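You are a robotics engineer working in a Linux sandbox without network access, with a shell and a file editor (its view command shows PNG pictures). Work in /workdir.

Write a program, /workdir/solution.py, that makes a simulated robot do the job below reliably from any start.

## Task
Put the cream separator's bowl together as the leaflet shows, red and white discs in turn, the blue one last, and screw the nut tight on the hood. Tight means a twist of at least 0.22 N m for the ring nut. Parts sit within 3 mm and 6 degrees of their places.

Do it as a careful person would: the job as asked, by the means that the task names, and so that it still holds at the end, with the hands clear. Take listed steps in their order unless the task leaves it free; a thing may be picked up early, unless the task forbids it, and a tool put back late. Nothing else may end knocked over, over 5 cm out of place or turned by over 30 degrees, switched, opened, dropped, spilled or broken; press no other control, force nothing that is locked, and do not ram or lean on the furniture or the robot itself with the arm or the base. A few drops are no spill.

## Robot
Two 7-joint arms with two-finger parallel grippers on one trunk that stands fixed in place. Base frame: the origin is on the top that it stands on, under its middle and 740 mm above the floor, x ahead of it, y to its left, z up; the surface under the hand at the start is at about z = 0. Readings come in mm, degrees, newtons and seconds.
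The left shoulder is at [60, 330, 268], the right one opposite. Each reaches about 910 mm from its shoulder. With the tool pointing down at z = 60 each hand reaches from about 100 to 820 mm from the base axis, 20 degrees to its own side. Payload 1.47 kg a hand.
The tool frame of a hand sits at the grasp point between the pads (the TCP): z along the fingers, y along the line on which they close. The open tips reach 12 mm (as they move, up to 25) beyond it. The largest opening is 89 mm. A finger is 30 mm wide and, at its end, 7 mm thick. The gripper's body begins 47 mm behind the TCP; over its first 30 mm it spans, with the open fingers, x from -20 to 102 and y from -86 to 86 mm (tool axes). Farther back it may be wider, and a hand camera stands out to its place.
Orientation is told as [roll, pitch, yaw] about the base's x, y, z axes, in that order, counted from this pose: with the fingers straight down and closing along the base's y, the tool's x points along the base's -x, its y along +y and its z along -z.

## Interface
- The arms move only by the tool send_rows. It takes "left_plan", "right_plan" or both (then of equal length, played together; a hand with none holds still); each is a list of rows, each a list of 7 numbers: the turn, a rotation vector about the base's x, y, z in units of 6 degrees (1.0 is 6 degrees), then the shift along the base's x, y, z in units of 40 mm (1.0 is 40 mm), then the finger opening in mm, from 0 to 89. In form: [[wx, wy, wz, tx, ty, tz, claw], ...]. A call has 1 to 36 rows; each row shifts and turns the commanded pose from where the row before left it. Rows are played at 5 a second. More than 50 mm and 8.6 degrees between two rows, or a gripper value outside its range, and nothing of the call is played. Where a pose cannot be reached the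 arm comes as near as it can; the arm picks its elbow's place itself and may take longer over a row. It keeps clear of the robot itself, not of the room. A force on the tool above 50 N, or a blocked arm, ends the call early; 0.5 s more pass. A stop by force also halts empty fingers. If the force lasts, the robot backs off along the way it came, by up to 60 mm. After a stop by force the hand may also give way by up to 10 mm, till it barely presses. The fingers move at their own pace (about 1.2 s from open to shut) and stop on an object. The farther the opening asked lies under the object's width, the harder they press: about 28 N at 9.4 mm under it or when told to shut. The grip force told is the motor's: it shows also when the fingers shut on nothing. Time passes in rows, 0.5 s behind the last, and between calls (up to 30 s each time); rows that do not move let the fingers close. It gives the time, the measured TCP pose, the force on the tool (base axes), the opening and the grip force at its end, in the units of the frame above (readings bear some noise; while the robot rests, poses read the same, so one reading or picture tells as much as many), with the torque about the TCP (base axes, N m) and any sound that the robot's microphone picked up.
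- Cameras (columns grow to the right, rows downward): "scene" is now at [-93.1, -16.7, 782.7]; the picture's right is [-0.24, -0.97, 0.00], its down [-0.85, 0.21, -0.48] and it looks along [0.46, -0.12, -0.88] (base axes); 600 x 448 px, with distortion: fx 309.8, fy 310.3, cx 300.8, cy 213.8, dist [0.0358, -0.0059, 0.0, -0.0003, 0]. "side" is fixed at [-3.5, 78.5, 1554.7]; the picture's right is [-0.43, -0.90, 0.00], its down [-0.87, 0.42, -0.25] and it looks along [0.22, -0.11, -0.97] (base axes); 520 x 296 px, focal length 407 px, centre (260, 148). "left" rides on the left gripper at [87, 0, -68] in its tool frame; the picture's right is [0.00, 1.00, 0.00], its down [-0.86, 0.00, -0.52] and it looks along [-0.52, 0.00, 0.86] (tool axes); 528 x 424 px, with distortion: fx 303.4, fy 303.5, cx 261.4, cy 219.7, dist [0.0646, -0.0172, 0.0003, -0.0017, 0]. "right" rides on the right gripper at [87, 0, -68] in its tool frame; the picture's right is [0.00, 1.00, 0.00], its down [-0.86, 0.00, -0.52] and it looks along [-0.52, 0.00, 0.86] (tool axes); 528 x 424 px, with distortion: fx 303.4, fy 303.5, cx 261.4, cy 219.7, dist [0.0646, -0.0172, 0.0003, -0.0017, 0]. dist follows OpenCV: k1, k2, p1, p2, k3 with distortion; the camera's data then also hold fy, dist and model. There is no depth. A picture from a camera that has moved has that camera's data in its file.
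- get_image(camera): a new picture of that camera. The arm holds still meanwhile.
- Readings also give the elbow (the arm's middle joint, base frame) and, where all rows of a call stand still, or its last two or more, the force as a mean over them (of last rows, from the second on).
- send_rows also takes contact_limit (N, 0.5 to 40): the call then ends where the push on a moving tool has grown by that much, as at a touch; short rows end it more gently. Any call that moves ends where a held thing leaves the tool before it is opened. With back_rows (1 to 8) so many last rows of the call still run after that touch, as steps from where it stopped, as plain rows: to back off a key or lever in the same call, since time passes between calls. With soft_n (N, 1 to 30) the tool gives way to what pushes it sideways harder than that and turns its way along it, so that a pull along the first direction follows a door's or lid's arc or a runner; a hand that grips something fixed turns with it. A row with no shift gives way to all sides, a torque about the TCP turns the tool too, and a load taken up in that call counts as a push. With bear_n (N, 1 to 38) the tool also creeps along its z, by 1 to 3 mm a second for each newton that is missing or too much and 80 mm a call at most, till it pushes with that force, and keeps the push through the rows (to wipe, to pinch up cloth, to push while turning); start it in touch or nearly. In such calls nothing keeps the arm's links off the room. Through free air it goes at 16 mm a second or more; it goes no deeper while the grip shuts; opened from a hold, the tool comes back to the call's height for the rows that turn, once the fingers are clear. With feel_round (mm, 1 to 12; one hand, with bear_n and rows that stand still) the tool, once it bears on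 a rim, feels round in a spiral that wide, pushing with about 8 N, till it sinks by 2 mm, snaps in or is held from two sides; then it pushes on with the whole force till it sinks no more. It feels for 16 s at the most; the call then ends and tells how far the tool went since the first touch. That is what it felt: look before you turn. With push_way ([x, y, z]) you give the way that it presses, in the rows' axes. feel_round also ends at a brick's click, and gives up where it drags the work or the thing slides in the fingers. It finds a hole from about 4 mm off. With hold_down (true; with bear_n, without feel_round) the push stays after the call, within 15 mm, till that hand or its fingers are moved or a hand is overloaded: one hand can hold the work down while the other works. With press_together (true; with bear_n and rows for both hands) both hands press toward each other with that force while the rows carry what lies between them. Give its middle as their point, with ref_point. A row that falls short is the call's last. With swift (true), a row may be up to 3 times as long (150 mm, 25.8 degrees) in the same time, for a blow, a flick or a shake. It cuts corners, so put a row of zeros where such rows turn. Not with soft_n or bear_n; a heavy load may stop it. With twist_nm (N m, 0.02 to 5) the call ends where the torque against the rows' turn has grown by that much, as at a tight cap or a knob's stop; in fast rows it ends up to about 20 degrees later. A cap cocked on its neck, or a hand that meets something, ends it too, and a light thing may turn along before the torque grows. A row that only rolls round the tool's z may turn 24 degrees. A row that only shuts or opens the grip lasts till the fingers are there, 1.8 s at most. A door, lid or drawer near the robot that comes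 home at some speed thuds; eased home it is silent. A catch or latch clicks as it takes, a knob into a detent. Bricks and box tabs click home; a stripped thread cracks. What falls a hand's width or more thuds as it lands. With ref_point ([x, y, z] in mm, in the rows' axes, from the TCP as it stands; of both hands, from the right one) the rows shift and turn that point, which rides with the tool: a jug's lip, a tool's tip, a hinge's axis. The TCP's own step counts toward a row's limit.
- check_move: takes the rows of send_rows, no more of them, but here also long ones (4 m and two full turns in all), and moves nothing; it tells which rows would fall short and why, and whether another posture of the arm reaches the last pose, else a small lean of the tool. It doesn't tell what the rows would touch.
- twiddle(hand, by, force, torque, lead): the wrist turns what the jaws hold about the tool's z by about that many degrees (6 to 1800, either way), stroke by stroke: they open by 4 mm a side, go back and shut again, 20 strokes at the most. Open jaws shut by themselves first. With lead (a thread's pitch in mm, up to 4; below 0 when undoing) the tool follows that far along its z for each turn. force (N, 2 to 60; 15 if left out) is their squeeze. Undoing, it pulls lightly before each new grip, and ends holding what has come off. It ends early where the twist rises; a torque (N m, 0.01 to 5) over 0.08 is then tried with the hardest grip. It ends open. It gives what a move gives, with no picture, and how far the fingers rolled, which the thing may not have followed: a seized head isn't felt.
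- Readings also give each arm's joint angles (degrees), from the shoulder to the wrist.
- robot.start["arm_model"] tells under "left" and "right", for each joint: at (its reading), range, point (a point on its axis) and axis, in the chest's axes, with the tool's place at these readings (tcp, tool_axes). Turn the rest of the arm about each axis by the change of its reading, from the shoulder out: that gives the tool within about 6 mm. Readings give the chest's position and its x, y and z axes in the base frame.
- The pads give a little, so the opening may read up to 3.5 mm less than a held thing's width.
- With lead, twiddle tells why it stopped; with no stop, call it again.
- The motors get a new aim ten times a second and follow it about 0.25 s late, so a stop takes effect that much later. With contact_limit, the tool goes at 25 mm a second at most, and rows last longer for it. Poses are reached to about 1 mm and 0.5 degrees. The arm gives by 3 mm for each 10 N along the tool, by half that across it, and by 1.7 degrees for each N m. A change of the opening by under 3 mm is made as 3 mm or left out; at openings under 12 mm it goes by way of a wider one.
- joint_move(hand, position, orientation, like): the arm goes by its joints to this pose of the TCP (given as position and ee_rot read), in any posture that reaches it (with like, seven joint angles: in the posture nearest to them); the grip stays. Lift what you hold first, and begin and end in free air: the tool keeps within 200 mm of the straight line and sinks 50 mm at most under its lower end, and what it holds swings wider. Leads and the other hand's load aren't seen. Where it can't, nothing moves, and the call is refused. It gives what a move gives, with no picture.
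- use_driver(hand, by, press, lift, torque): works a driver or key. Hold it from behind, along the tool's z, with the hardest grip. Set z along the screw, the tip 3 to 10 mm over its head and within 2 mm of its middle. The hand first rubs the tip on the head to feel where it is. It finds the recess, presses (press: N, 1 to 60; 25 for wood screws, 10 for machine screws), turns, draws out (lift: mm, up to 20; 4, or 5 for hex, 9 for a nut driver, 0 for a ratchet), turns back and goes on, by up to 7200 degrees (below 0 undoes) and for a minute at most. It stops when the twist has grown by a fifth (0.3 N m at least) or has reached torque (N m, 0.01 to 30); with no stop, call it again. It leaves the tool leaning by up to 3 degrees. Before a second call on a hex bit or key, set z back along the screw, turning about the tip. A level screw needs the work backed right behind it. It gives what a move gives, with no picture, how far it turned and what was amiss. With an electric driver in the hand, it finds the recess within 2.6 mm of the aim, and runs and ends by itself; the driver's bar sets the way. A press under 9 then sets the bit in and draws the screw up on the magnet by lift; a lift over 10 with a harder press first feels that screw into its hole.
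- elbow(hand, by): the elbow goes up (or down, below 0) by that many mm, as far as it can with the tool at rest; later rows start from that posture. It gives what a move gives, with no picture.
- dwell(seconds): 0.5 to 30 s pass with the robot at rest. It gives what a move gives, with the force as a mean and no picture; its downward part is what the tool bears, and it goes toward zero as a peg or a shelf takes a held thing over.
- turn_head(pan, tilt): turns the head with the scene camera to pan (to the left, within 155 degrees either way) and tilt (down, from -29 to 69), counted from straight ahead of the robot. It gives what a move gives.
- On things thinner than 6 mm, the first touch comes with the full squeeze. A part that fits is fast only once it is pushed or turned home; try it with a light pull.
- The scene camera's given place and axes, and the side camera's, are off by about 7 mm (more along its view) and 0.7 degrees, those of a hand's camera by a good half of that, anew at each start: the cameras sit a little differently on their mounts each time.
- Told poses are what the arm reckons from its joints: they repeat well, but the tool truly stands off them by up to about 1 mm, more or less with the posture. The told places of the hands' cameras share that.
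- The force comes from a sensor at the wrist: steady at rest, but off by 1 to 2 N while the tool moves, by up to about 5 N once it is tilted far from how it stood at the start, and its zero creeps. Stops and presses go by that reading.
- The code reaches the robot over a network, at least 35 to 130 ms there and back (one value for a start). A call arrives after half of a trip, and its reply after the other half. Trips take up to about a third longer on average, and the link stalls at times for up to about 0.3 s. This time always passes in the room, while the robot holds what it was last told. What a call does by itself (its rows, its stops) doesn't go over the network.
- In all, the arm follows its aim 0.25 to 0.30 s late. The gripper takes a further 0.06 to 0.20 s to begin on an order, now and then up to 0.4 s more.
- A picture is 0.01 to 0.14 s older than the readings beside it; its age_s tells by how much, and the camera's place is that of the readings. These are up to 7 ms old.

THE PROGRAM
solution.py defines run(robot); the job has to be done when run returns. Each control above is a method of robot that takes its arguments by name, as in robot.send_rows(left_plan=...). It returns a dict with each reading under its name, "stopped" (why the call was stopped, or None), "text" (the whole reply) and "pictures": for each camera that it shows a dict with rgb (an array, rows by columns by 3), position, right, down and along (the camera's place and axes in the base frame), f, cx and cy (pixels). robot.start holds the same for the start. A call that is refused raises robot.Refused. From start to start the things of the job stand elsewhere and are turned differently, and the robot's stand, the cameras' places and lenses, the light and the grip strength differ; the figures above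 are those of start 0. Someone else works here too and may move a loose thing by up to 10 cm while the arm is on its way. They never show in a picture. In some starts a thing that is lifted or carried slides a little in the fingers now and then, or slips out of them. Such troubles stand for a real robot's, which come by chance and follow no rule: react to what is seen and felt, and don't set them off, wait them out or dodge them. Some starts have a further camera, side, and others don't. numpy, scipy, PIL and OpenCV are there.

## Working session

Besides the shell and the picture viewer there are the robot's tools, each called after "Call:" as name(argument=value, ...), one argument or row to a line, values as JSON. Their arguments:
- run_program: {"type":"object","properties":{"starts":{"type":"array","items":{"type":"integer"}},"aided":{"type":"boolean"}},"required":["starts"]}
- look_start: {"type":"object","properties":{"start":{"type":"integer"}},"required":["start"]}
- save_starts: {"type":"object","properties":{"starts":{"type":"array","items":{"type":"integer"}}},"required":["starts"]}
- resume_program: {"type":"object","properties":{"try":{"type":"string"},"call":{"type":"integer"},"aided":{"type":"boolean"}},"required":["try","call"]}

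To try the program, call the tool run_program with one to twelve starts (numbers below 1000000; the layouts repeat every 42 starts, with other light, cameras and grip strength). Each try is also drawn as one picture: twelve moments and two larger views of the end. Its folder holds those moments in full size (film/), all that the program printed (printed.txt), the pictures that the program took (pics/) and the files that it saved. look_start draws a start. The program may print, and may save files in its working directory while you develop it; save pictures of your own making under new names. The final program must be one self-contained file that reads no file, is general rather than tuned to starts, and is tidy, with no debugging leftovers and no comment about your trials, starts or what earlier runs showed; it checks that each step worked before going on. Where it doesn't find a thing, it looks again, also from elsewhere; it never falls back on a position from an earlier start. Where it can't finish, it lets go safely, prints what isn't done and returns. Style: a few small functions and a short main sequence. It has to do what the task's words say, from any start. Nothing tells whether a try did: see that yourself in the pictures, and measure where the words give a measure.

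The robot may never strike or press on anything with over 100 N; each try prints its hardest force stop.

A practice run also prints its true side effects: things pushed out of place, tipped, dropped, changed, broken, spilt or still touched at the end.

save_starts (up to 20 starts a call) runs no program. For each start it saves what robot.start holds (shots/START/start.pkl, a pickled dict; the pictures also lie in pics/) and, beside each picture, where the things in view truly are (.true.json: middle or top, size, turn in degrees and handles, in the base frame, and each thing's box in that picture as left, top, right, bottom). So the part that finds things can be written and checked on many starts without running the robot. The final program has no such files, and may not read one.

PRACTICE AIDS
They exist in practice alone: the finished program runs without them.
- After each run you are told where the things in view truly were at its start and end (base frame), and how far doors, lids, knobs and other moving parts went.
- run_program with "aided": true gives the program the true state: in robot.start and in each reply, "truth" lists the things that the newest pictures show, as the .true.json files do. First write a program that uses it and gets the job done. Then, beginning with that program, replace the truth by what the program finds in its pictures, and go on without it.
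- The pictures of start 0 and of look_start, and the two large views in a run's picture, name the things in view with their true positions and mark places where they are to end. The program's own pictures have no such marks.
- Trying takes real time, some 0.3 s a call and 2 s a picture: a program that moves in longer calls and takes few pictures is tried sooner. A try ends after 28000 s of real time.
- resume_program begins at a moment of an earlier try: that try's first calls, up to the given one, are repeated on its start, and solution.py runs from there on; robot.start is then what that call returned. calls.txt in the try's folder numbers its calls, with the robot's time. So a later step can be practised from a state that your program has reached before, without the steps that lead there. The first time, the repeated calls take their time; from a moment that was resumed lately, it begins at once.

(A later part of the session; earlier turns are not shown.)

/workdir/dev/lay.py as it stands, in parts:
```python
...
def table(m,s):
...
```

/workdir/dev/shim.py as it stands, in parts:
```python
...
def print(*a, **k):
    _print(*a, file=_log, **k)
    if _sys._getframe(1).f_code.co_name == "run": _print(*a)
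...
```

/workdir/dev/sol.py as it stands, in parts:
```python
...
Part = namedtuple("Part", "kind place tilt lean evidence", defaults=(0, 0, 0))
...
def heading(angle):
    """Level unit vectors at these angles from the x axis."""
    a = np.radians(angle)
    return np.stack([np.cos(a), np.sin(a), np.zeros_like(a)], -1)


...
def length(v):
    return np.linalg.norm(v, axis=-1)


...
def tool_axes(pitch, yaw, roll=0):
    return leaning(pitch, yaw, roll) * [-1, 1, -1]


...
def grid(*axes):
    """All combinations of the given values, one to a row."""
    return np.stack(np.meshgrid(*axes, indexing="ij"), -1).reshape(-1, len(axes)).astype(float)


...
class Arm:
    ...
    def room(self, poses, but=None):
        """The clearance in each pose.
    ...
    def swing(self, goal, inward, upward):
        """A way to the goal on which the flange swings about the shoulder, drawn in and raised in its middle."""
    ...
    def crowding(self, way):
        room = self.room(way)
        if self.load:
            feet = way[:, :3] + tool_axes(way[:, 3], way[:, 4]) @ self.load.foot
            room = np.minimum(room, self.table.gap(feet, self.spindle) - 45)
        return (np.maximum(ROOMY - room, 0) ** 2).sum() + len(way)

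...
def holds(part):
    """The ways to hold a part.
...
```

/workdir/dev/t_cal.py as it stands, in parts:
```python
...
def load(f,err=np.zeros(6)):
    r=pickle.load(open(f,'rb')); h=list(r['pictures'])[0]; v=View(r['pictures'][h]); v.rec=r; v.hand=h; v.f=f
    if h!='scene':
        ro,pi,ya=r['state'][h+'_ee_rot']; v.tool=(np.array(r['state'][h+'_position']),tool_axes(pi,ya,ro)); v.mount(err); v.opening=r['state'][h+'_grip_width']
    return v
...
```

View /workdir/runs/042_start32/film.png

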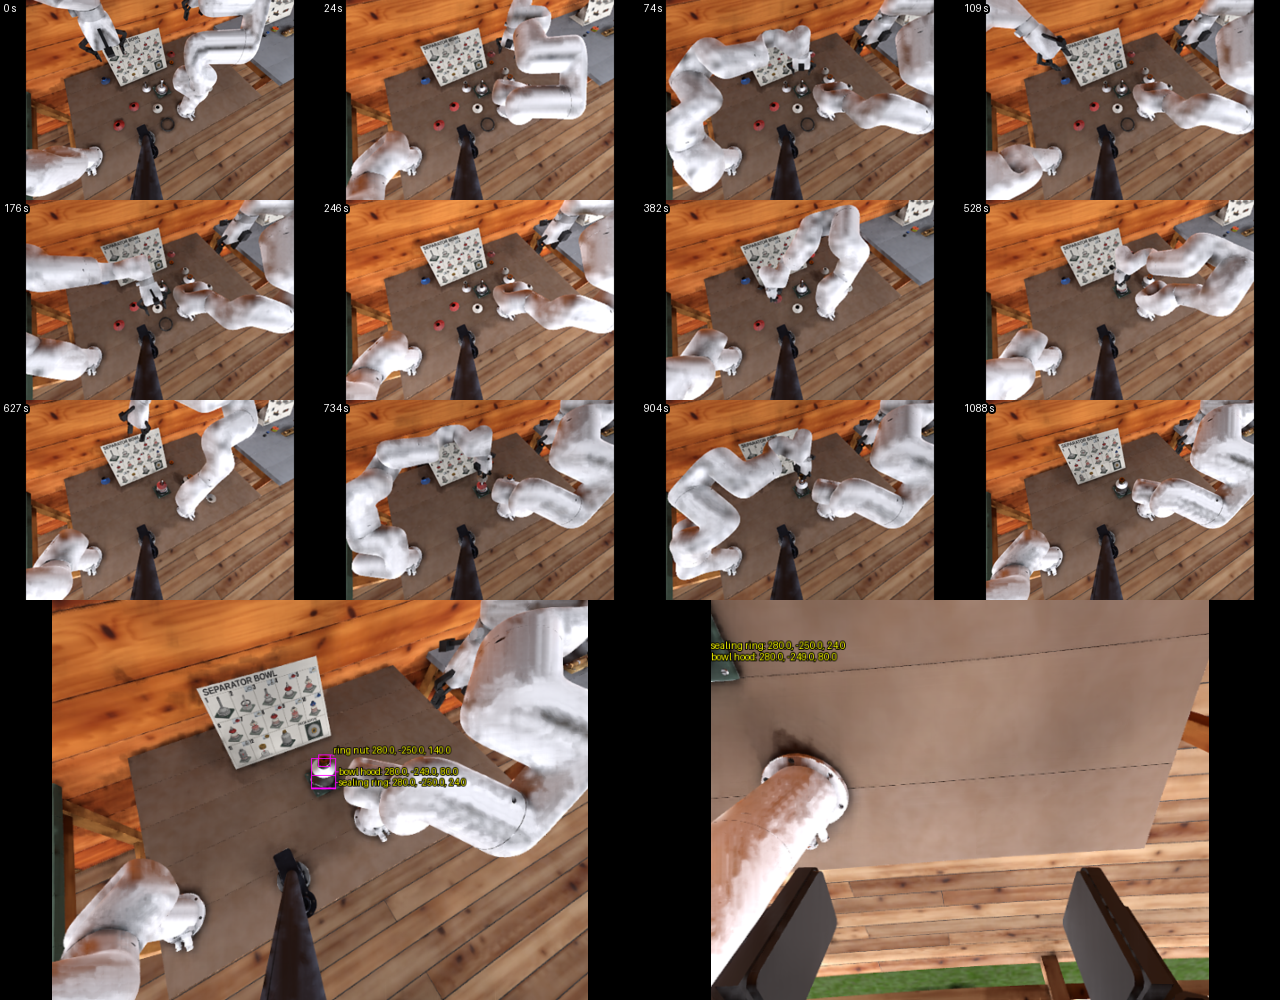

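```bash
cd /workdir/dev && grep -n "" ../runs/042_start4/log.txt | sed -n '/^[0-9]*:\[8[0-9]\]/,/^[0-9]*:\[112\]/p' | cut -c1-300 | head -60
```

```text
82:[80] travel>reach>follow t141 r [ 488.2 -367.   369.4] [ -0.3  25.  -95.1] F [0.8 0.  0.5] w 88.7 J [ 57 -19 -64 104   8  85 -91] E [  59 -417  553] 
83:[81] travel>reach>follow t143 r [ 463.8 -182.9  370.3] [  0.2  24.9 -69.9] F [0.4 0.4 0.2] w 88.7 J [ 69 -14 -55 104  14  86 -96] E [  86 -383  560] 
84:[82] get_ready>survey>view p022 []
85:[83] travel>reach>follow t147 r [364.1 -26.  369.8] [  0.   24.7 -44.8] F [ 1.1  0.4 -0.1] w 88.7 J [  82  -10  -45  104   17   87 -100] E [  95 -350  563] 
86:[84] travel>reach>follow t149 r [207.   73.1 370.6] [  0.2  25.2 -20.3] F [ 0.7  0.6 -0.4] w 88.7 J [  90   -9  -31  104   20   88 -102] E [  87 -329  564] 
87:[85] get_ready>survey>view p023 []
88:plan sealing ring [ 138.7 -231.5    0. ] ev 3.3 [(-9, 'right', 45, 301), (-9, 'right', 45, 161)]
89:[86] travel>reach>follow t154 r [ 230.2 -104.4  306.3] [ -0.2  32.7 -34.9] F [ 1.   0.9 -0.2] w 88.7 J [ 77 -42 -36 138   9  82 -98] E [  53 -496  515] 
90:[87] travel>reach>follow t156 r [ 203.8 -254.5  199.7] [  0.2  45.1 -58.4] F [0.5 1.  0.1] w 88.7 J [  39  -67  -54  163   -4   85 -104] E [-113 -525  412] 
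91:[88] travel>reach>follow t158 r [ 203.9 -255.1  199.5] [  0.3  45.  -58.3] F [0.3 0.8 0.1] w 88.7 J [  -2  -42  -16  162   22   92 -138] E [-100 -340  519] 
92:[89] pick>look_closely>view p024 []
93:seen sealing ring [ 140.1 -231.8    5.5] tilt 18 lean -8 ev 2.2
94:[90] pick>grip>slide t166 r [ 221.2 -204.9   66. ] [  0.   61.7 -12.2] F [ 0.5  1.2 -1.7] w 15.6 J [  19   17   -6  139   23   84 -172] E [ 192 -291  532] stopped in row 7 (right hand): CONTACT
95:[91] pick>let_go>slide t168 r [ 220.2 -203.8  220.8] [ -1.5  62.5 -12.7] F [ 0.6  1.4 -1.1] w 15.6 J [  17   -4   -6  134   21  109 -161] E [  94 -325  564] 
96:[92] pick>let_go>set_fingers t170 r [ 220.3 -203.9  220.9] [ -1.5  62.5 -12.7] F [ 0.8  1.4 -1.2] w 88.4 J [  17   -4   -6  134   21  109 -161] E [  94 -325  564] 
97:[93] pick>let_go>view p025 []
98:plan sealing ring [ 140.1 -231.8    5.5] tilt 18 lean -8 ev 2.2 [(-91, 'right', 45, 352)]
99:[94] travel>reach>follow t173 r [ 209.5 -285.3  200. ] [ 0.3 63.5 -8. ] F [ 0.3  1.8 -1. ] w 88.4 J [  12   -3  -11  138    9  108 -172] E [  95 -332  564] 
100:[95] pick>look_closely>view p026 []
101:seen sealing ring [ 140.7 -232.1    0. ] ev 4.2
102:[96] pick>grip>slide t180 r [ 188.3 -281.6   73.6] [-0.4 45.1 -8.4] F [ 0.5  1.6 -0.8] w 16.0 J [  14   -7   -8  158    9   73 -172] E [  77 -334  565] 
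103:[97] pick>grip>view p027 []
104:last look sealing ring [ 140.2 -230.6    0. ] ev 0.9
105:[98] pick>grip>slide t183 r [ 160.3 -277.6   45.7] [ 0.3 45.1 -7.9] F [ 0.7  1.1 -0.8] w 16.0 J [  15   -6   -8  164   11   66 -174] E [  85 -331  565] right hand out of reach, approached as far as the arm can: row 3 (row 3: the arm would meet the robot's body; short by 21.0 mm and 0.0 degrees)
106:[99] pick>grip>set_fingers t184 r [ 160.3 -277.6   45.7] [ 0.3 45.1 -7.9] F [ 0.7  1.  -0.9] w 0.0 J [  15   -6   -8  164   11   66 -174] E [  85 -331  565] 
107:[100] let_go>release>set_fingers t185 r [ 160.3 -277.6   45.7] [ 0.3 45.1 -7.9] F [ 0.7  1.  -0.9] w 13.9 J [  15   -6   -8  164   11   66 -174] E [  85 -331  565] 
108:[101] pick>let_go>slide t187 r [ 159.9 -277.6  220. ] [-0.2 45.  -8.5] F [ 0.9  1.4 -0.5] w 13.9 J [  14  -34   -8  152    8  105 -164] E [ -57 -366  540] 
109:[102] pick>let_go>set_fingers t189 r [ 160.  -277.6  219.9] [-0.2 45.  -8.4] F [ 0.9  1.3 -0.6] w 88.4 J [  14  -34   -8  152    8  105 -164] E [ -56 -365  540] 
110:[103] pick>let_go>view p028 []
111:plan sealing ring [ 140.4 -231.7    0. ] ev 4.8 [(-17, 'right', 45, 301), (-17, 'right', 45, 161)]
112:[104] travel>reach>follow t192 r [ 236.5 -267.7  278.9] [  0.2  45.  -36.2] F [ 0.4  1.5 -0.2] w 88.4 J [   6  -28  -13  139   18  107 -147] E [ -30 -352  551] 
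113:[105] travel>reach>follow t194 r [ 204.4 -256.3  199.5] [ -0.3  44.8 -59.3] F [0.7 1.  0.2] w 88.4 J [  -3  -42  -15  162   22   92 -138] E [ -99 -335  519] 
114:[106] pick>look_closely>view p029 []
115:seen sealing ring [ 138.9 -231.7    0. ] ev 3.1
116:[107] pick>grip>slide t201 r [ 203.2 -257.    74.5] [ -0.1  45.3 -59.3] F [ 0.5  0.6 -0.3] w 16.3 J [   2  -19  -19  170   27   65 -154] E [  12 -349  561] 
117:[108] pick>grip>view p030 []
118:last look sealing ring [ 138.7 -230.7    0. ] ev 2.0
119:[109] pick>grip>slide t205 r [ 180.9 -217.    28.7] [  0.4  45.  -59.4] F [0.6 0.6 0.1] w 16.3 J [  13  -10  -15  175   46   52 -163] E [  60 -344  565] 
120:[110] pick>grip>set_fingers t206 r [ 181.  -217.1   28.7] [  0.5  45.  -59.4] F [0.6 0.7 0. ] w 7.7 J [  13  -10  -15  175   46   52 -163] E [  60 -344  565] 
121:[111] pick>lift>slide t207 r [ 180.7 -217.    36.6] [  0.   44.7 -59.7] F [ 0.4  0.9 -0.3] w 7.7 J [  12  -14  -15  176   43   53 -159] E [  42 -347  565] 
122:[112] pick>lift>slide t210 r [ 180.3 -217.2  194.1] [ -0.4  45.  -60. ] F [0.2 0.9 0. ] w 7.7 J [   1  -52  -11  168   27   91 -131] E [-138 -343  490] 
```

```bash
cd /workdir/dev && sed -n '/^\[195\]/,/^\[215\]/p' ../runs/042_start4/log.txt | cut -c1-330; echo; sed -n '/^\[216\]/,/^\[230\]/p' ../runs/042_start14/log.txt | cut -c1-330
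```

```text
[195] park>reach>follow t368 r [ 313.4 -408.2  275.5] [   0.2   -8.6 -162.7] F [ 1.6  0.  -0.8] w 88.7 J [ 23 -42 -27 139 -20  88 -12] E [ -77 -414  518] 
[196] park>reach>follow t370 r [ 173.5 -574.8  350. ] [ -0.1  -0.1 175.3] F [ 1.  -0.4 -0.6] w 88.7 J [  4 -60 -36 128 -32 104 -19] E [-169 -379  452] 
[197] park>reach>follow t372 r [ 174.6 -574.2  349.4] [ -0.1  -0.3 175. ] F [ 1.1 -0.4 -0.7] w 88.7 J [-45 -42 -13 131  -9  90 -49] E [ -59 -228  521] 
[198] travel>reach>follow t374 l [220.  223.3 267.8] [  0.2 -14.8 158. ] F [1.3 0.5 0.5] w 88.7 J [ 23 -45   6 146   5  94   4] E [-100  392  511] 
[199] travel>reach>follow t376 l [ 82.1 110.5 200. ] [  -0.2  -27.  -170.5] F [1.2 1.  0.7] w 88.7 J [ 27 -51  25 159  40  90  43] E [-127  400  489] 
[200] pick>look_closely>view p050 []
seen red disc [ 56.9 106.5   0. ] ev 3.5
[201] pick>grip>slide t382 l [ 80.7 110.4  93.7] [  -0.1  -27.  -170.6] F [1.3 0.6 0.7] w 50.0 J [ 28 -38  36 169  50  68  35] E [-84 372 525] 
[202] pick>grip>view p051 []
last look red disc [ 56.1 105.8   0. ] ev 2.6
[203] pick>grip>slide t385 l [ 57.9 105.9  48.9] [  -0.1  -27.  -170.1] F [1.2 0.7 0.5] w 50.0 J [ 32 -28  44 172  61  55  33] E [-48 353 544] 
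[204] pick>grip>set_fingers t386 l [ 58.  105.9  49. ] [  -0.2  -27.  -170.1] F [1.4 0.4 1.3] w 30.4 J [ 32 -28  44 172  61  55  33] E [-48 353 544] 
[205] pick>lift>slide t388 l [ 58.  106.1  56.8] [   0.3  -27.2 -170.3] F [1.2 0.6 0.5] w 30.4 J [ 32 -31  43 172  60  58  34] E [-58 362 539] 
[206] pick>lift>slide t390 l [ 57.7 106.2 214.4] [   0.1  -26.8 -170. ] F [1.3 0.3 0.4] w 30.4 J [ 33 -55  24 158  41  92  49] E [-130  427  475] 
[207] travel>reach>follow t392 l [ 76.5 111.1 353.9] [   0.1  -26.7 -155.4] F [1.1 0.4 0.5] w 30.4 J [ 26 -56  14 139  36 109  66] E [-138  414  474] the left upper arm leant on something, up to 7 N
[208] travel>reach>follow t394 l [225.2 -46.6 308. ] [   0.   -27.1 -144. ] F [1.3 0.3 0.1] w 30.4 J [ 16 -17  31 121  36  80  73] E [ 12 316 561] 
[209] travel>reach>follow t397 l [ 376.  -189.9  213.7] [  -0.1  -26.7 -139. ] F [1.3 0.  0.1] w 30.4 J [25 30 32 87 12 65 89] E [218 226 498] 
[210] put_on>centre>view p052 []
in hand [1.9 1.6 0. ]
[211] put_on>lower>slide t398 l [ 373.9 -192.1  215.4] [  -0.2  -27.3 -139. ] F [ 0.9  0.3 -0.1] w 30.4 J [25 30 32 87 13 65 89] E [218 226 498] 
[212] put_on>lower>slide t403 l [ 374.2 -191.   110. ] [   0.1  -27.  -138.7] F [1.1 0.7 1. ] w 30.4 J [26 37 30 95 12 52 85] E [239 212 475] stopped in row 5 (left hand): CONTACT
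[213] let_go>release>set_fingers t405 l [ 374.2 -191.   109.9] [   0.1  -27.1 -138.7] F [1.4 0.4 0.3] w 47.6 J [26 37 30 95 12 52 85] E [239 212 475] 
[214] inspect>let_go>slide t406 l [ 374.6 -190.6  220.4] [   0.1  -27.  -138.7] F [1.1 0.2 0.2] w 47.6 J [26 29 31 87 14 65 89] E [213 227 501] 
[215] inspect>let_go>set_fingers t408 l [ 374.5 -190.6  220.2] [   0.1  -27.  -138.7] F [0.9 0.4 0.1] w 88.7 J [26 29 31 87 14 65 89] E [214 227 501] 

[216] travel>reach>follow t383 l [ 85.4 212.8 358.1] [ -0.1 -11.7  52.1] F [0.1 0.4 0.5] w 88.7 J [ 55 -66  15 138   3 112 -66] E [-92 525 433] 
[217] travel>reach>follow t385 l [  0.3 154.6 199.5] [ -0.1 -15.1  32.8] F [0.4 0.4 0.4] w 88.7 J [ 68 -64  40 158  22  89 -64] E [-65 546 431] 
[218] travel>reach>follow t386 l [  0.3 154.6 200.1] [ -0.1 -15.   32.8] F [0.1 0.8 0.2] w 88.7 J [105 -49  12 159   0  82 -36] E [ 97 515 498] 
[219] pick>look_closely>view p052 []
seen red disc [  6.8 157.3   0. ] ev 3.9
[220] pick>grip>slide t392 l [  0.1 153.2  93.1] [ -0.1 -15.   32.8] F [0.  0.2 0.2] w 50.0 J [104 -38  16 171   2  58 -33] E [ 79 468 531] 
[221] pick>grip>view p053 []
last look red disc [  6.9 157.1   0. ] ev 4.0
[222] pick>grip>slide t395 l [ 10.3 159.4  48.7] [ -0.1 -15.   32.8] F [-0.1  0.1 -0.1] w 50.0 J [102 -30  17 176   0  46 -32] E [ 65 433 547] 
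[223] pick>grip>set_fingers t396 l [ 10.4 159.4  48.7] [  0.3 -14.6  32.7] F [ 0.2  0.  -0.1] w 30.8 J [102 -30  16 176   1  46 -33] E [ 66 434 547] 
[224] pick>lift>slide t397 l [ 10.4 159.4  56.9] [ -0.2 -14.9  32.3] F [-0.1  0.4 -0.2] w 30.8 J [102 -32  16 176   1  48 -33] E [ 69 445 542] 
[225] pick>lift>slide t400 l [ 10.4 159.1 213.6] [ -0.1 -14.8  33.2] F [-0.4  0.2  0.2] w 30.8 J [103 -52  11 158  -1  86 -38] E [ 95 527 488] 
[226] travel>reach>follow t401 l [ 53.2 242.3 271.9] [  0.1 -14.3  64.3] F [ 0.  -2.  -0.1] w 30.8 J [ 92 -71   6 154   0 110 -23] E [ 61 591 412] left hand out of reach, approached as far as the arm can: row 5 (row 5: the arm would meet the robot's body; short by 12.0 mm and 3.0 degrees)
[227] travel>reach>follow t402 l [ 53.1 242.3 271.8] [  0.2 -14.4  64.2] F [ 0.1 -2.   0.1] w 30.8 J [ 92 -71   6 154   0 110 -23] E [ 61 591 412] left hand out of reach, approached as far as the arm can: row 1
[228] travel>reach>follow t404 l [ 79.9 109.4 283.1] [ -0.1 -15.  123. ] F [-0.5  0.7  0.5] w 30.8 J [ 65 -40  10 140  10  94  14] E [-10 461 526] 
[229] travel>reach>follow t406 l [191.3 -44.  259.5] [  0.1 -15.3 156.6] F [-0.6  0.2  0.6] w 30.8 J [ 55  -6  10 117  11  81  38] E [ 64 309 565] 
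[230] travel>reach>follow t408 l [ 370.2 -190.3  213.5] [   0.1  -15.1 -178.7] F [-0.6  0.6  0. ] w 30.8 J [51 36  6 69  9 84 55] E [192 161 475] 
```

View /workdir/runs/042_start4/film.png

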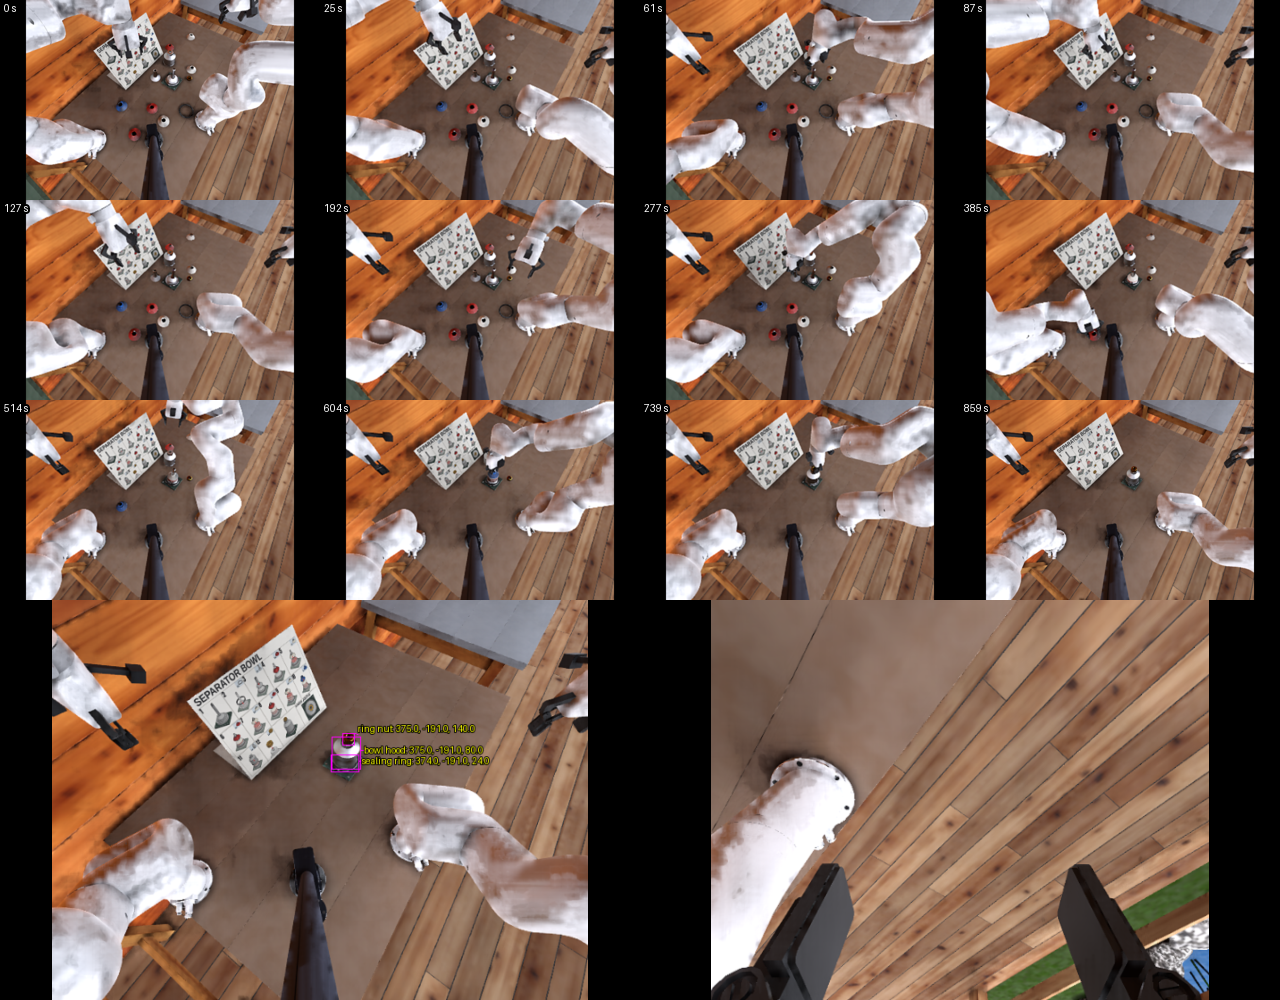

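```bash
cd /workdir/runs && grep -l "leant" */log.txt | while read f; do echo "== $f"; grep "leant" $f | cut -c1-260 | head -3; done; ls 042_start4 042_start4/film
```

```text
== 016_start7/log.txt
[349] let_go>release>set_fingers t756 r [399.  320.1 118.7] [85.8 89.6  8.2] F [1.1 0.3 0.3] w 51.6 J [ 42  94   6  30 -78 -63  51] E [ 272 -134  197] the right forearm leant on something, up to 22 N
[350] let_go>slide t758 r [398.7 319.8 217.7] [-126.3   89.6  156. ] F [0.6 0.4 0.4] w 51.6 J [ 41  71   5  57 -74 -64  47] E [ 279 -134  313] the right forearm leant on something, up to 24 N | heard: thud, thud, thud
== 018_start14/log.txt
[240] hand_over>travel>follow t425 l [324.2 130.5 295.4] [  0.4  38.6 105.2] F [0.  0.3 0.2] w 70.0 J [-96  80 132 156 -40  58 -11] E [ 67 615 355] the left forearm leant on something, up to 37 N | stops so far: 1 | stopped in row 2 (left hand): the arm was bl
== 027_start26/log.txt
[298] look_around>travel>follow t509 l [ 276.  -211.5  333.5] [ 0.3 29.2 94.7] F [-0.2  0.3  0.6] w 88.9 J [ 73   0  -8 110  14  43 -28] E [ 82 281 561] the right upper arm leant on something, up to 10 N | stops so far: 1, the hardest at 50 N
== 037_start2102/log.txt
[267] pick>let_go>set_fingers t459 l [ 214.2 -171.8  217.8] [ -0.1   0.  116.9] F [ 2.4  1.8 -3.3] w 87.9 J [ 41  13  35 105  -8  64  16] E [122 236 544] the right upper arm leant on something, up to 4 N
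[269] park>reach>follow t462 l [281.9  85.1 245. ] [  0.2   0.1 129.2] F [ 0.1 -0.4 -0.1] w 88.8 J [ 28 -30  17 141   9  68 -11] E [-36 364 548] the right upper arm leant on something, up to 4 N
== 042_start4/log.txt
[207] travel>reach>follow t392 l [ 76.5 111.1 353.9] [   0.1  -26.7 -155.4] F [1.1 0.4 0.5] w 30.4 J [ 26 -56  14 139  36 109  66] E [-138  414  474] the left upper arm leant on something, up to 7 N
042_start4:
calls.txt
film
film.png
log.txt
p001_scene.pkl
p002_scene.pkl
p003_scene.pkl
p004_left.pkl
p005_right.pkl
p006_right.pkl
p007_right.pkl
p008_right.pkl
p009_right.pkl
p010_right.pkl
p011_right.pkl
p012_right.pkl
p013_left.pkl
p014_left.pkl
p015_left.pkl
p016_left.pkl
p017_left.pkl
p018_scene.pkl
p019_left.pkl
p020_left.pkl
p021_right.pkl
p022_right.pkl
p023_right.pkl
p024_right.pkl
p025_right.pkl
p026_right.pkl
p027_right.pkl
p028_right.pkl
p029_right.pkl
p030_right.pkl
p031_right.pkl
p032_right.pkl
p033_right.pkl
p034_right.pkl
p035_right.pkl
p036_right.pkl
p037_right.pkl
p038_right.pkl
p039_right.pkl
p040_right.pkl
p041_right.pkl
p042_right.pkl
p043_right.pkl
p044_right.pkl
p045_right.pkl
p046_right.pkl
p047_right.pkl
p048_right.pkl
p049_right.pkl
p050_left.pkl
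p051_left.pkl
p052_left.pkl
p053_left.pkl
p054_left.pkl
p055_left.pkl
p056_left.pkl
p057_left.pkl
p058_left.pkl
p059_right.pkl
p060_right.pkl
p061_right.pkl
p062_right.pkl
p063_scene.pkl
p064_left.pkl
p065_right.pkl
p066_right.pkl
p067_right.pkl
p068_right.pkl
p069_right.pkl
p070_right.pkl
p071_right.pkl
p072_right.pkl
p073_right.pkl
p074_right.pkl
p075_right.pkl
p076_right.pkl
p077_right.pkl
p078_right.pkl
p079_right.pkl
p080_right.pkl
p081_right.pkl
p082_right.pkl
p083_right.pkl
p084_right.pkl
p085_right.pkl
p086_right.pkl
p087_right.pkl
pics
printed.txt
solution.py

042_start4/film:
00_0s.png
01_25s.png
02_61s.png
03_87s.png
04_127s.png
05_192s.png
06_277s.png
07_385s.png
08_514s.png
09_604s.png
10_739s.png
11_859s.png
```

```bash
cd /workdir && ls shots | head -60; ls shots/4/pics 2>/dev/null; for d in shots/*; do n=$(basename $d); if [ -f $d/pics/000_side.png ] || ls $d/pics/*side* >/dev/null 2>&1; then echo -n "$n "; fi; done; echo; sed -n '200,210p' runs/042_start4/calls.txt | cut -c1-300; cat runs/042_start4/printed.txt | tail -5 | cut -c1-300
```

```text
0
1
10
11
12
13
14
15
16
17
18
19
2
20
21
22
23
24
25
26
27
28
29
3
30
31
32
33
34
35
36
37
38
39
4
40
41
420
421
422
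423
424
425
426
427
428
429
430
431
432
433
434
435
436
437
438
439
440
441
442
000_left.json
000_left.png
000_left.true.json
000_right.json
000_right.png
000_right.true.json
000_scene.json
000_scene.png
000_scene.true.json
000_side.json
000_side.png
000_side.true.json
0 1 10 11 12 13 14 15 16 17 18 19 2 20 21 22 23 24 25 26 27 28 29 3 30 31 32 33 34 35 36 37 38 39 4 40 41 420 421 422 423 424 425 426 427 428 429 430 431 432 433 434 435 436 437 438 439 440 441 442 443 444 445 446 447 448 449 5 6 7 8 840 843 846 849 852 855 858 861 864 867 9 
200 376.3 s get_image
201 381.7 s send_rows
202 381.8 s get_image
203 384.8 s send_rows
204 386.3 s send_rows
205 387.5 s send_rows
206 390.0 s send_rows
207 392.4 s send_rows
208 394.5 s send_rows
209 396.8 s send_rows
210 396.9 s get_image
```

View /workdir/runs/042_start4/film/07_385s.png

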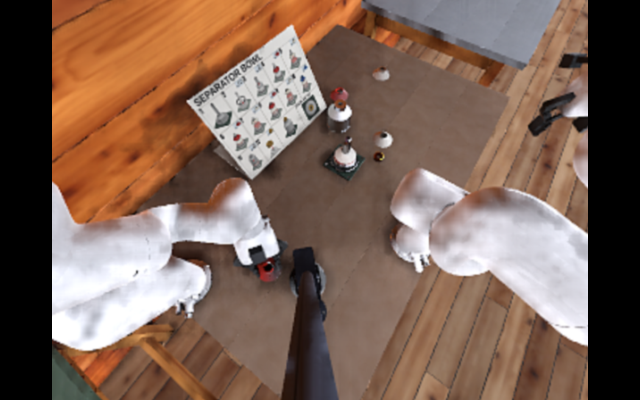

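```bash
cd /workdir && python3 -c "
from PIL import Image
ims=[Image.open(f'shots/{n}/pics/000_side.png').convert('RGB').resize((780,444),Image.LANCZOS) for n in (4,14,23,32)]
m=Image.new('RGB',(1560,888))
for i,im in enumerate(ims): m.paste(im,((i%2)*780,(i//2)*444))
m.save('dev/m.png')"; cat shots/4/pics/000_side.json
```

```text
{"position": [358.1, -217.4, 1221.1], "right": [-0.707, -0.7072, 0.0037], "down": [-0.7072, 0.707, 0.0082], "along": [-0.0085, 0.0032, -1.0], "f": 254.2, "cx": 260.0, "cy": 148.0, "age_s": 0.051}
```

View /workdir/dev/m.png

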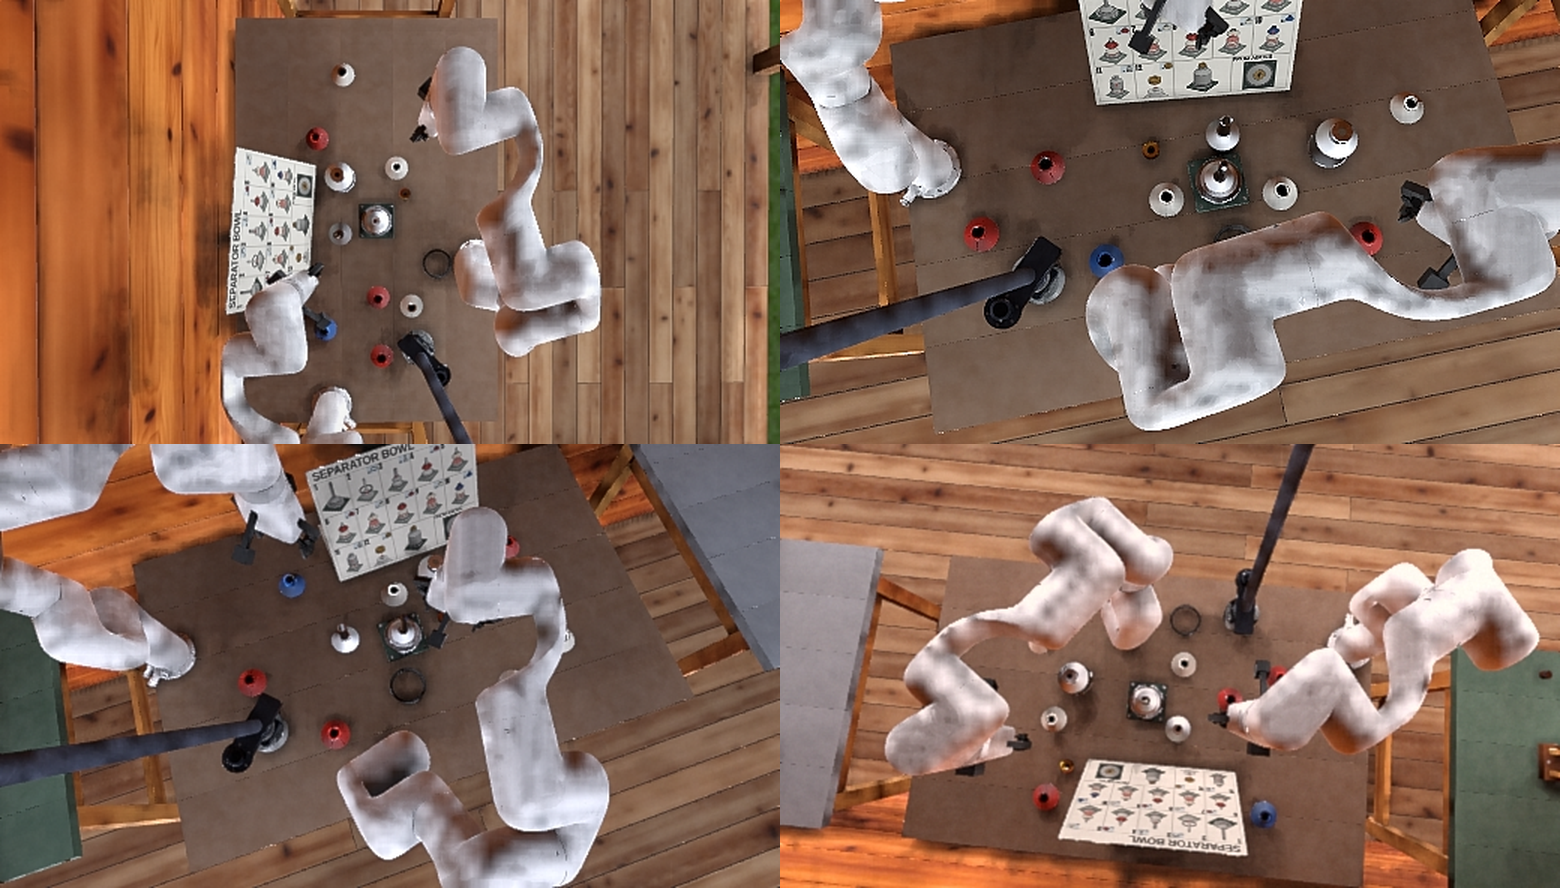

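```bash
cd /workdir/dev && cat lay.py; cat t_ways.py; cat e1.py
```

```text
import pickle, glob, json, numpy as np
N={'sealing ring':'RING','disc carrier':'CARRIER','ribbed disc':'RED','smooth disc':'WHITE','cream disc':'BLUE','bowl hood':'HOOD','ring nut':'NUT'}
SP={32:(280,-250),38:(280,-250)}
def table(m,s):
    st=pickle.load(open(f'../shots/{s}/start.pkl','rb')); th={}
    for f in glob.glob(f'../shots/{s}/**/*.true.json',recursive=True):
        d=json.load(open(f)); d=d['things'] if isinstance(d,dict) and 'things' in d else d
        for t in d:
            c=t.get('centre') or t.get('middle')
            if t['name'] in N: th[t['name'],tuple(c[:2])]=1
    if s==38: th['ring nut',(178.,-314.)]=1; th['bowl hood',(280.,-421.)]=1
    class R:
        start=st
        def get_image(camera): return st
    T=m.Table(R); T.find_bounds(); v=T.head_view()
    base=np.r_[SP[s],0.] if s in SP else next(m.likely_places(v,m.BASE,T.places),None)
    T.built=[m.Part(m.BASE,base)]; T.parts=[m.Part(getattr(m,N[n]),np.r_[c,0.],evidence=3) for n,c in th]
    for a in T.arms: a.spindle=base
    m.print=lambda *a:None; m.show=lambda p:''
    return T
import sol, sol_old, lay, numpy as np, sys
from multiprocessing import Pool
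def way(m,a,p,g):
    a.pose=lambda:p
    D=m.grid([0,-60,50,100,200] if m is sol else [0,100,200],[0,70,140])
    w=min((a.swing(g,*d) for d in D),key=a.crowding); return w
def one(s):
    out=[]; T2=lay.table(sol,s)
    for m in (sol_old,sol):
        T=lay.table(m,s); r=[]
        for p in T.parts:
            a,l,y=m.plan_grip(T,p)
            if not a: r.append(None); continue
            a2=T2.arms[T.arms.index(a)]
            g=m.pose_for(l,p,y); w1=way(m,a,a.berth,m.lookout(g)); a.load=l
            goal=m.raised(m.stance(a,l,m.Part(p.kind,a.spindle+33*m.UP))[1],132)
            w2=way(m,a,m.raised(g,165),goal); a.load=None; ok=bool(m.can_put_on(a,l))
            r.append((a.hand[0],int(l.pitch),round(y),ok,round(m.stance(a,l,p)[0]),round(a2.room(w1).min()),round(a2.room(w2).min()) if ok else 99, 'HEM' if m is sol and m.hemmed_in(T,p) else ''))
        out.append(r)
    return '\n'.join(f'{s} {p.kind.name} {p.place[:2]} {a} -> {b}'.replace("'",'') for p,a,b in zip(T.parts,*out) if not b or not a or a[:2]!=b[:2] or abs(a[2]-b[2])>25 or min(b[4:7])<8 or b[7])
with Pool(4) as P: print('\n'.join(x for x in P.map(one,range(42)) if x))
import re
def sub(f, a, b):
    p=f'src/{f}.py'; s=open(p).read(); assert s.count(a)==1, (f, s.count(a), a[:60]); open(p,'w').write(s.replace(a,b))
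def swap(f, start, end, b):
    p=f'src/{f}.py'; s=open(p).read(); i=s.index(start); j=s.index(end, i+1) if end else len(s); open(p,'w').write(s[:i]+b+s[j:])
```

```bash
cd /workdir/dev && cat > t_own.py <<'E'
import sol as m, lay, numpy as np
np.set_printoptions(precision=0, suppress=True, linewidth=170)
for s,p,g,pitch,j1 in ((4,[57.7,106.2,214.4,-26.8,190],[376,-190,213.7,-27,221],-27,30),(14,[10.4,159.1,213.6,-14.8,33.2],[370,-190,213.5,-15,181.3],-15,100)):
    T=lay.table(m,s); a=T.arms[0]; p=np.array(p,float); g=np.array(g,float); a.pose=lambda:p
    a.load=[l for l in m.holds(m.Part(m.RED,None)) if l.pitch==pitch][0]
    D=m.grid([0,-60,50,100,200],[0,70,140])
    for d in sorted(D.tolist(),key=lambda d:a.crowding(a.swing(g,*d)))[:7]:
        w=a.swing(g,*d); print(s,d,round(a.crowding(w)),'tcp-shoulder',round(m.length(w[:,:3]-a.shoulder).min()),a.room(w))
    w=a.swing(g,*min(D.tolist(),key=lambda d:a.crowding(a.swing(g,*d)))); print(w[:9])
    bulge=a.shoulder+75*m.heading(-j1-120.)+25*m.UP
    feet=w[:,:3]+m.tool_axes(w[:,3],w[:,4])@a.load.foot
    print('load to own bulge',m.length(feet-bulge)[:9]-88-37)
E
python3 t_own.py
```

```text
4 [200.0, 140.0] 62 tcp-shoulder 169 [28. 39. 38. 24. 33. 51. 44. 50. 60. 71. 86. 91. 92. 93. 94. 94. 80. 57. 44.]
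4 [100.0, 0.0] 211 tcp-shoulder 232 [30. 34. 50. 59. 79. 98. 99. 99. 86. 57. 42. 44.]
4 [100.0, 70.0] 250 tcp-shoulder 225 [27. 31. 38. 52. 64. 87. 96. 95. 96. 95. 76. 54. 44.]
4 [100.0, 140.0] 378 tcp-shoulder 225 [24. 27. 29. 31. 39. 52. 65. 87. 91. 91. 92. 93. 93. 88. 62. 44.]
4 [50.0, 0.0] 532 tcp-shoulder 261 [24. 42. 53. 72. 96. 97. 98. 88. 59. 42. 44.]
4 [200.0, 70.0] 600 tcp-shoulder 148 [32. 23.  7. 28. 48. 45. 55. 63. 76. 95. 95. 96. 96. 96. 69. 50. 44.]
4 [200.0, 0.0] 601 tcp-shoulder 167 [37. 11. 15. 42. 44. 51. 61. 72. 90. 99. 99. 99. 84. 56. 42. 44.]
[[ 50. 126. 246. -27. 192.]
 [ 41. 145. 278. -27. 194.]
 [ 32. 164. 309. -27. 195.]
 [ 22. 182. 341. -27. 197.]
 [ 30. 172. 354. -27. 199.]
 [ 53. 141. 354. -27. 202.]
 [ 76. 112. 354. -27. 205.]
 [101.  83. 354. -27. 208.]
 [128.  56. 354. -27. 210.]]
load to own bulge [ 75.  42.  13. -12.   1.  37.  74. 110. 147.]
14 [200.0, 70.0] 14420 tcp-shoulder 79 [ 23.  33.  18.   2. -14.  -6.  15.  24.  15.  14.   8.   8.   3.  -4.   2.  19.  46.  78.  85.  87.  89.  91.  85.  59.  43.]
14 [200.0, 0.0] 14521 tcp-shoulder 96 [ 23.  33.  16.  -3. -21. -18.   0.  19.  16.  14.   8.   7.   4.  -4.   0.  17.  43.  76.  83.  87.  89.  91.  75.  53.  43.]
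14 [200.0, 140.0] 14557 tcp-shoulder 108 [23. 33. 19.  4. 14. 27. 36. 26. 16. 14.  9.  7.  6. -4. -1. 13. 35. 65. 82. 86. 88. 90. 91. 91. 64. 43.]
14 [100.0, 70.0] 52076 tcp-shoulder 171 [  8.   1.  -6. -19. -28. -43. -55. -50. -50. -41. -45. -40. -18.  10.  41.  58.  71.  83.  87.  89.  91.  64.  43.]
14 [100.0, 0.0] 52572 tcp-shoulder 179 [  8.   1.  -6. -19. -28. -42. -55. -49. -51. -42. -44. -42. -22.   6.  36.  55.  67.  81.  87.  89.  79.  56.  43.]
14 [100.0, 140.0] 52735 tcp-shoulder 174 [  9.   1.  -6. -18. -28. -41. -54. -49. -51. -43. -44. -43. -23.   4.  35.  57.  68.  82.  86.  88.  90.  92.  69.  43.]
14 [50.0, 70.0] 82309 tcp-shoulder 189 [  1. -14. -29. -44. -67. -83. -83. -74. -57. -67. -45. -15.  14.  29.  43.  61.  69.  85.  88.  91.  66.  43.]
[[ 24. 177. 227. -15.  40.]
 [ 35. 195. 240. -15.  47.]
 [ 44. 214. 253. -15.  54.]
 [ 50. 233. 266. -15.  61.]
 [ 55. 252. 279. -15.  68.]
 [ 54. 248. 284. -15.  75.]
 [ 52. 230. 284. -15.  82.]
 [ 51. 211. 284. -15.  89.]
 [ 53. 191. 284. -15.  96.]]
load to own bulge [110.  89.  69.  48.  28.  29.  45.  63.  81.]
```

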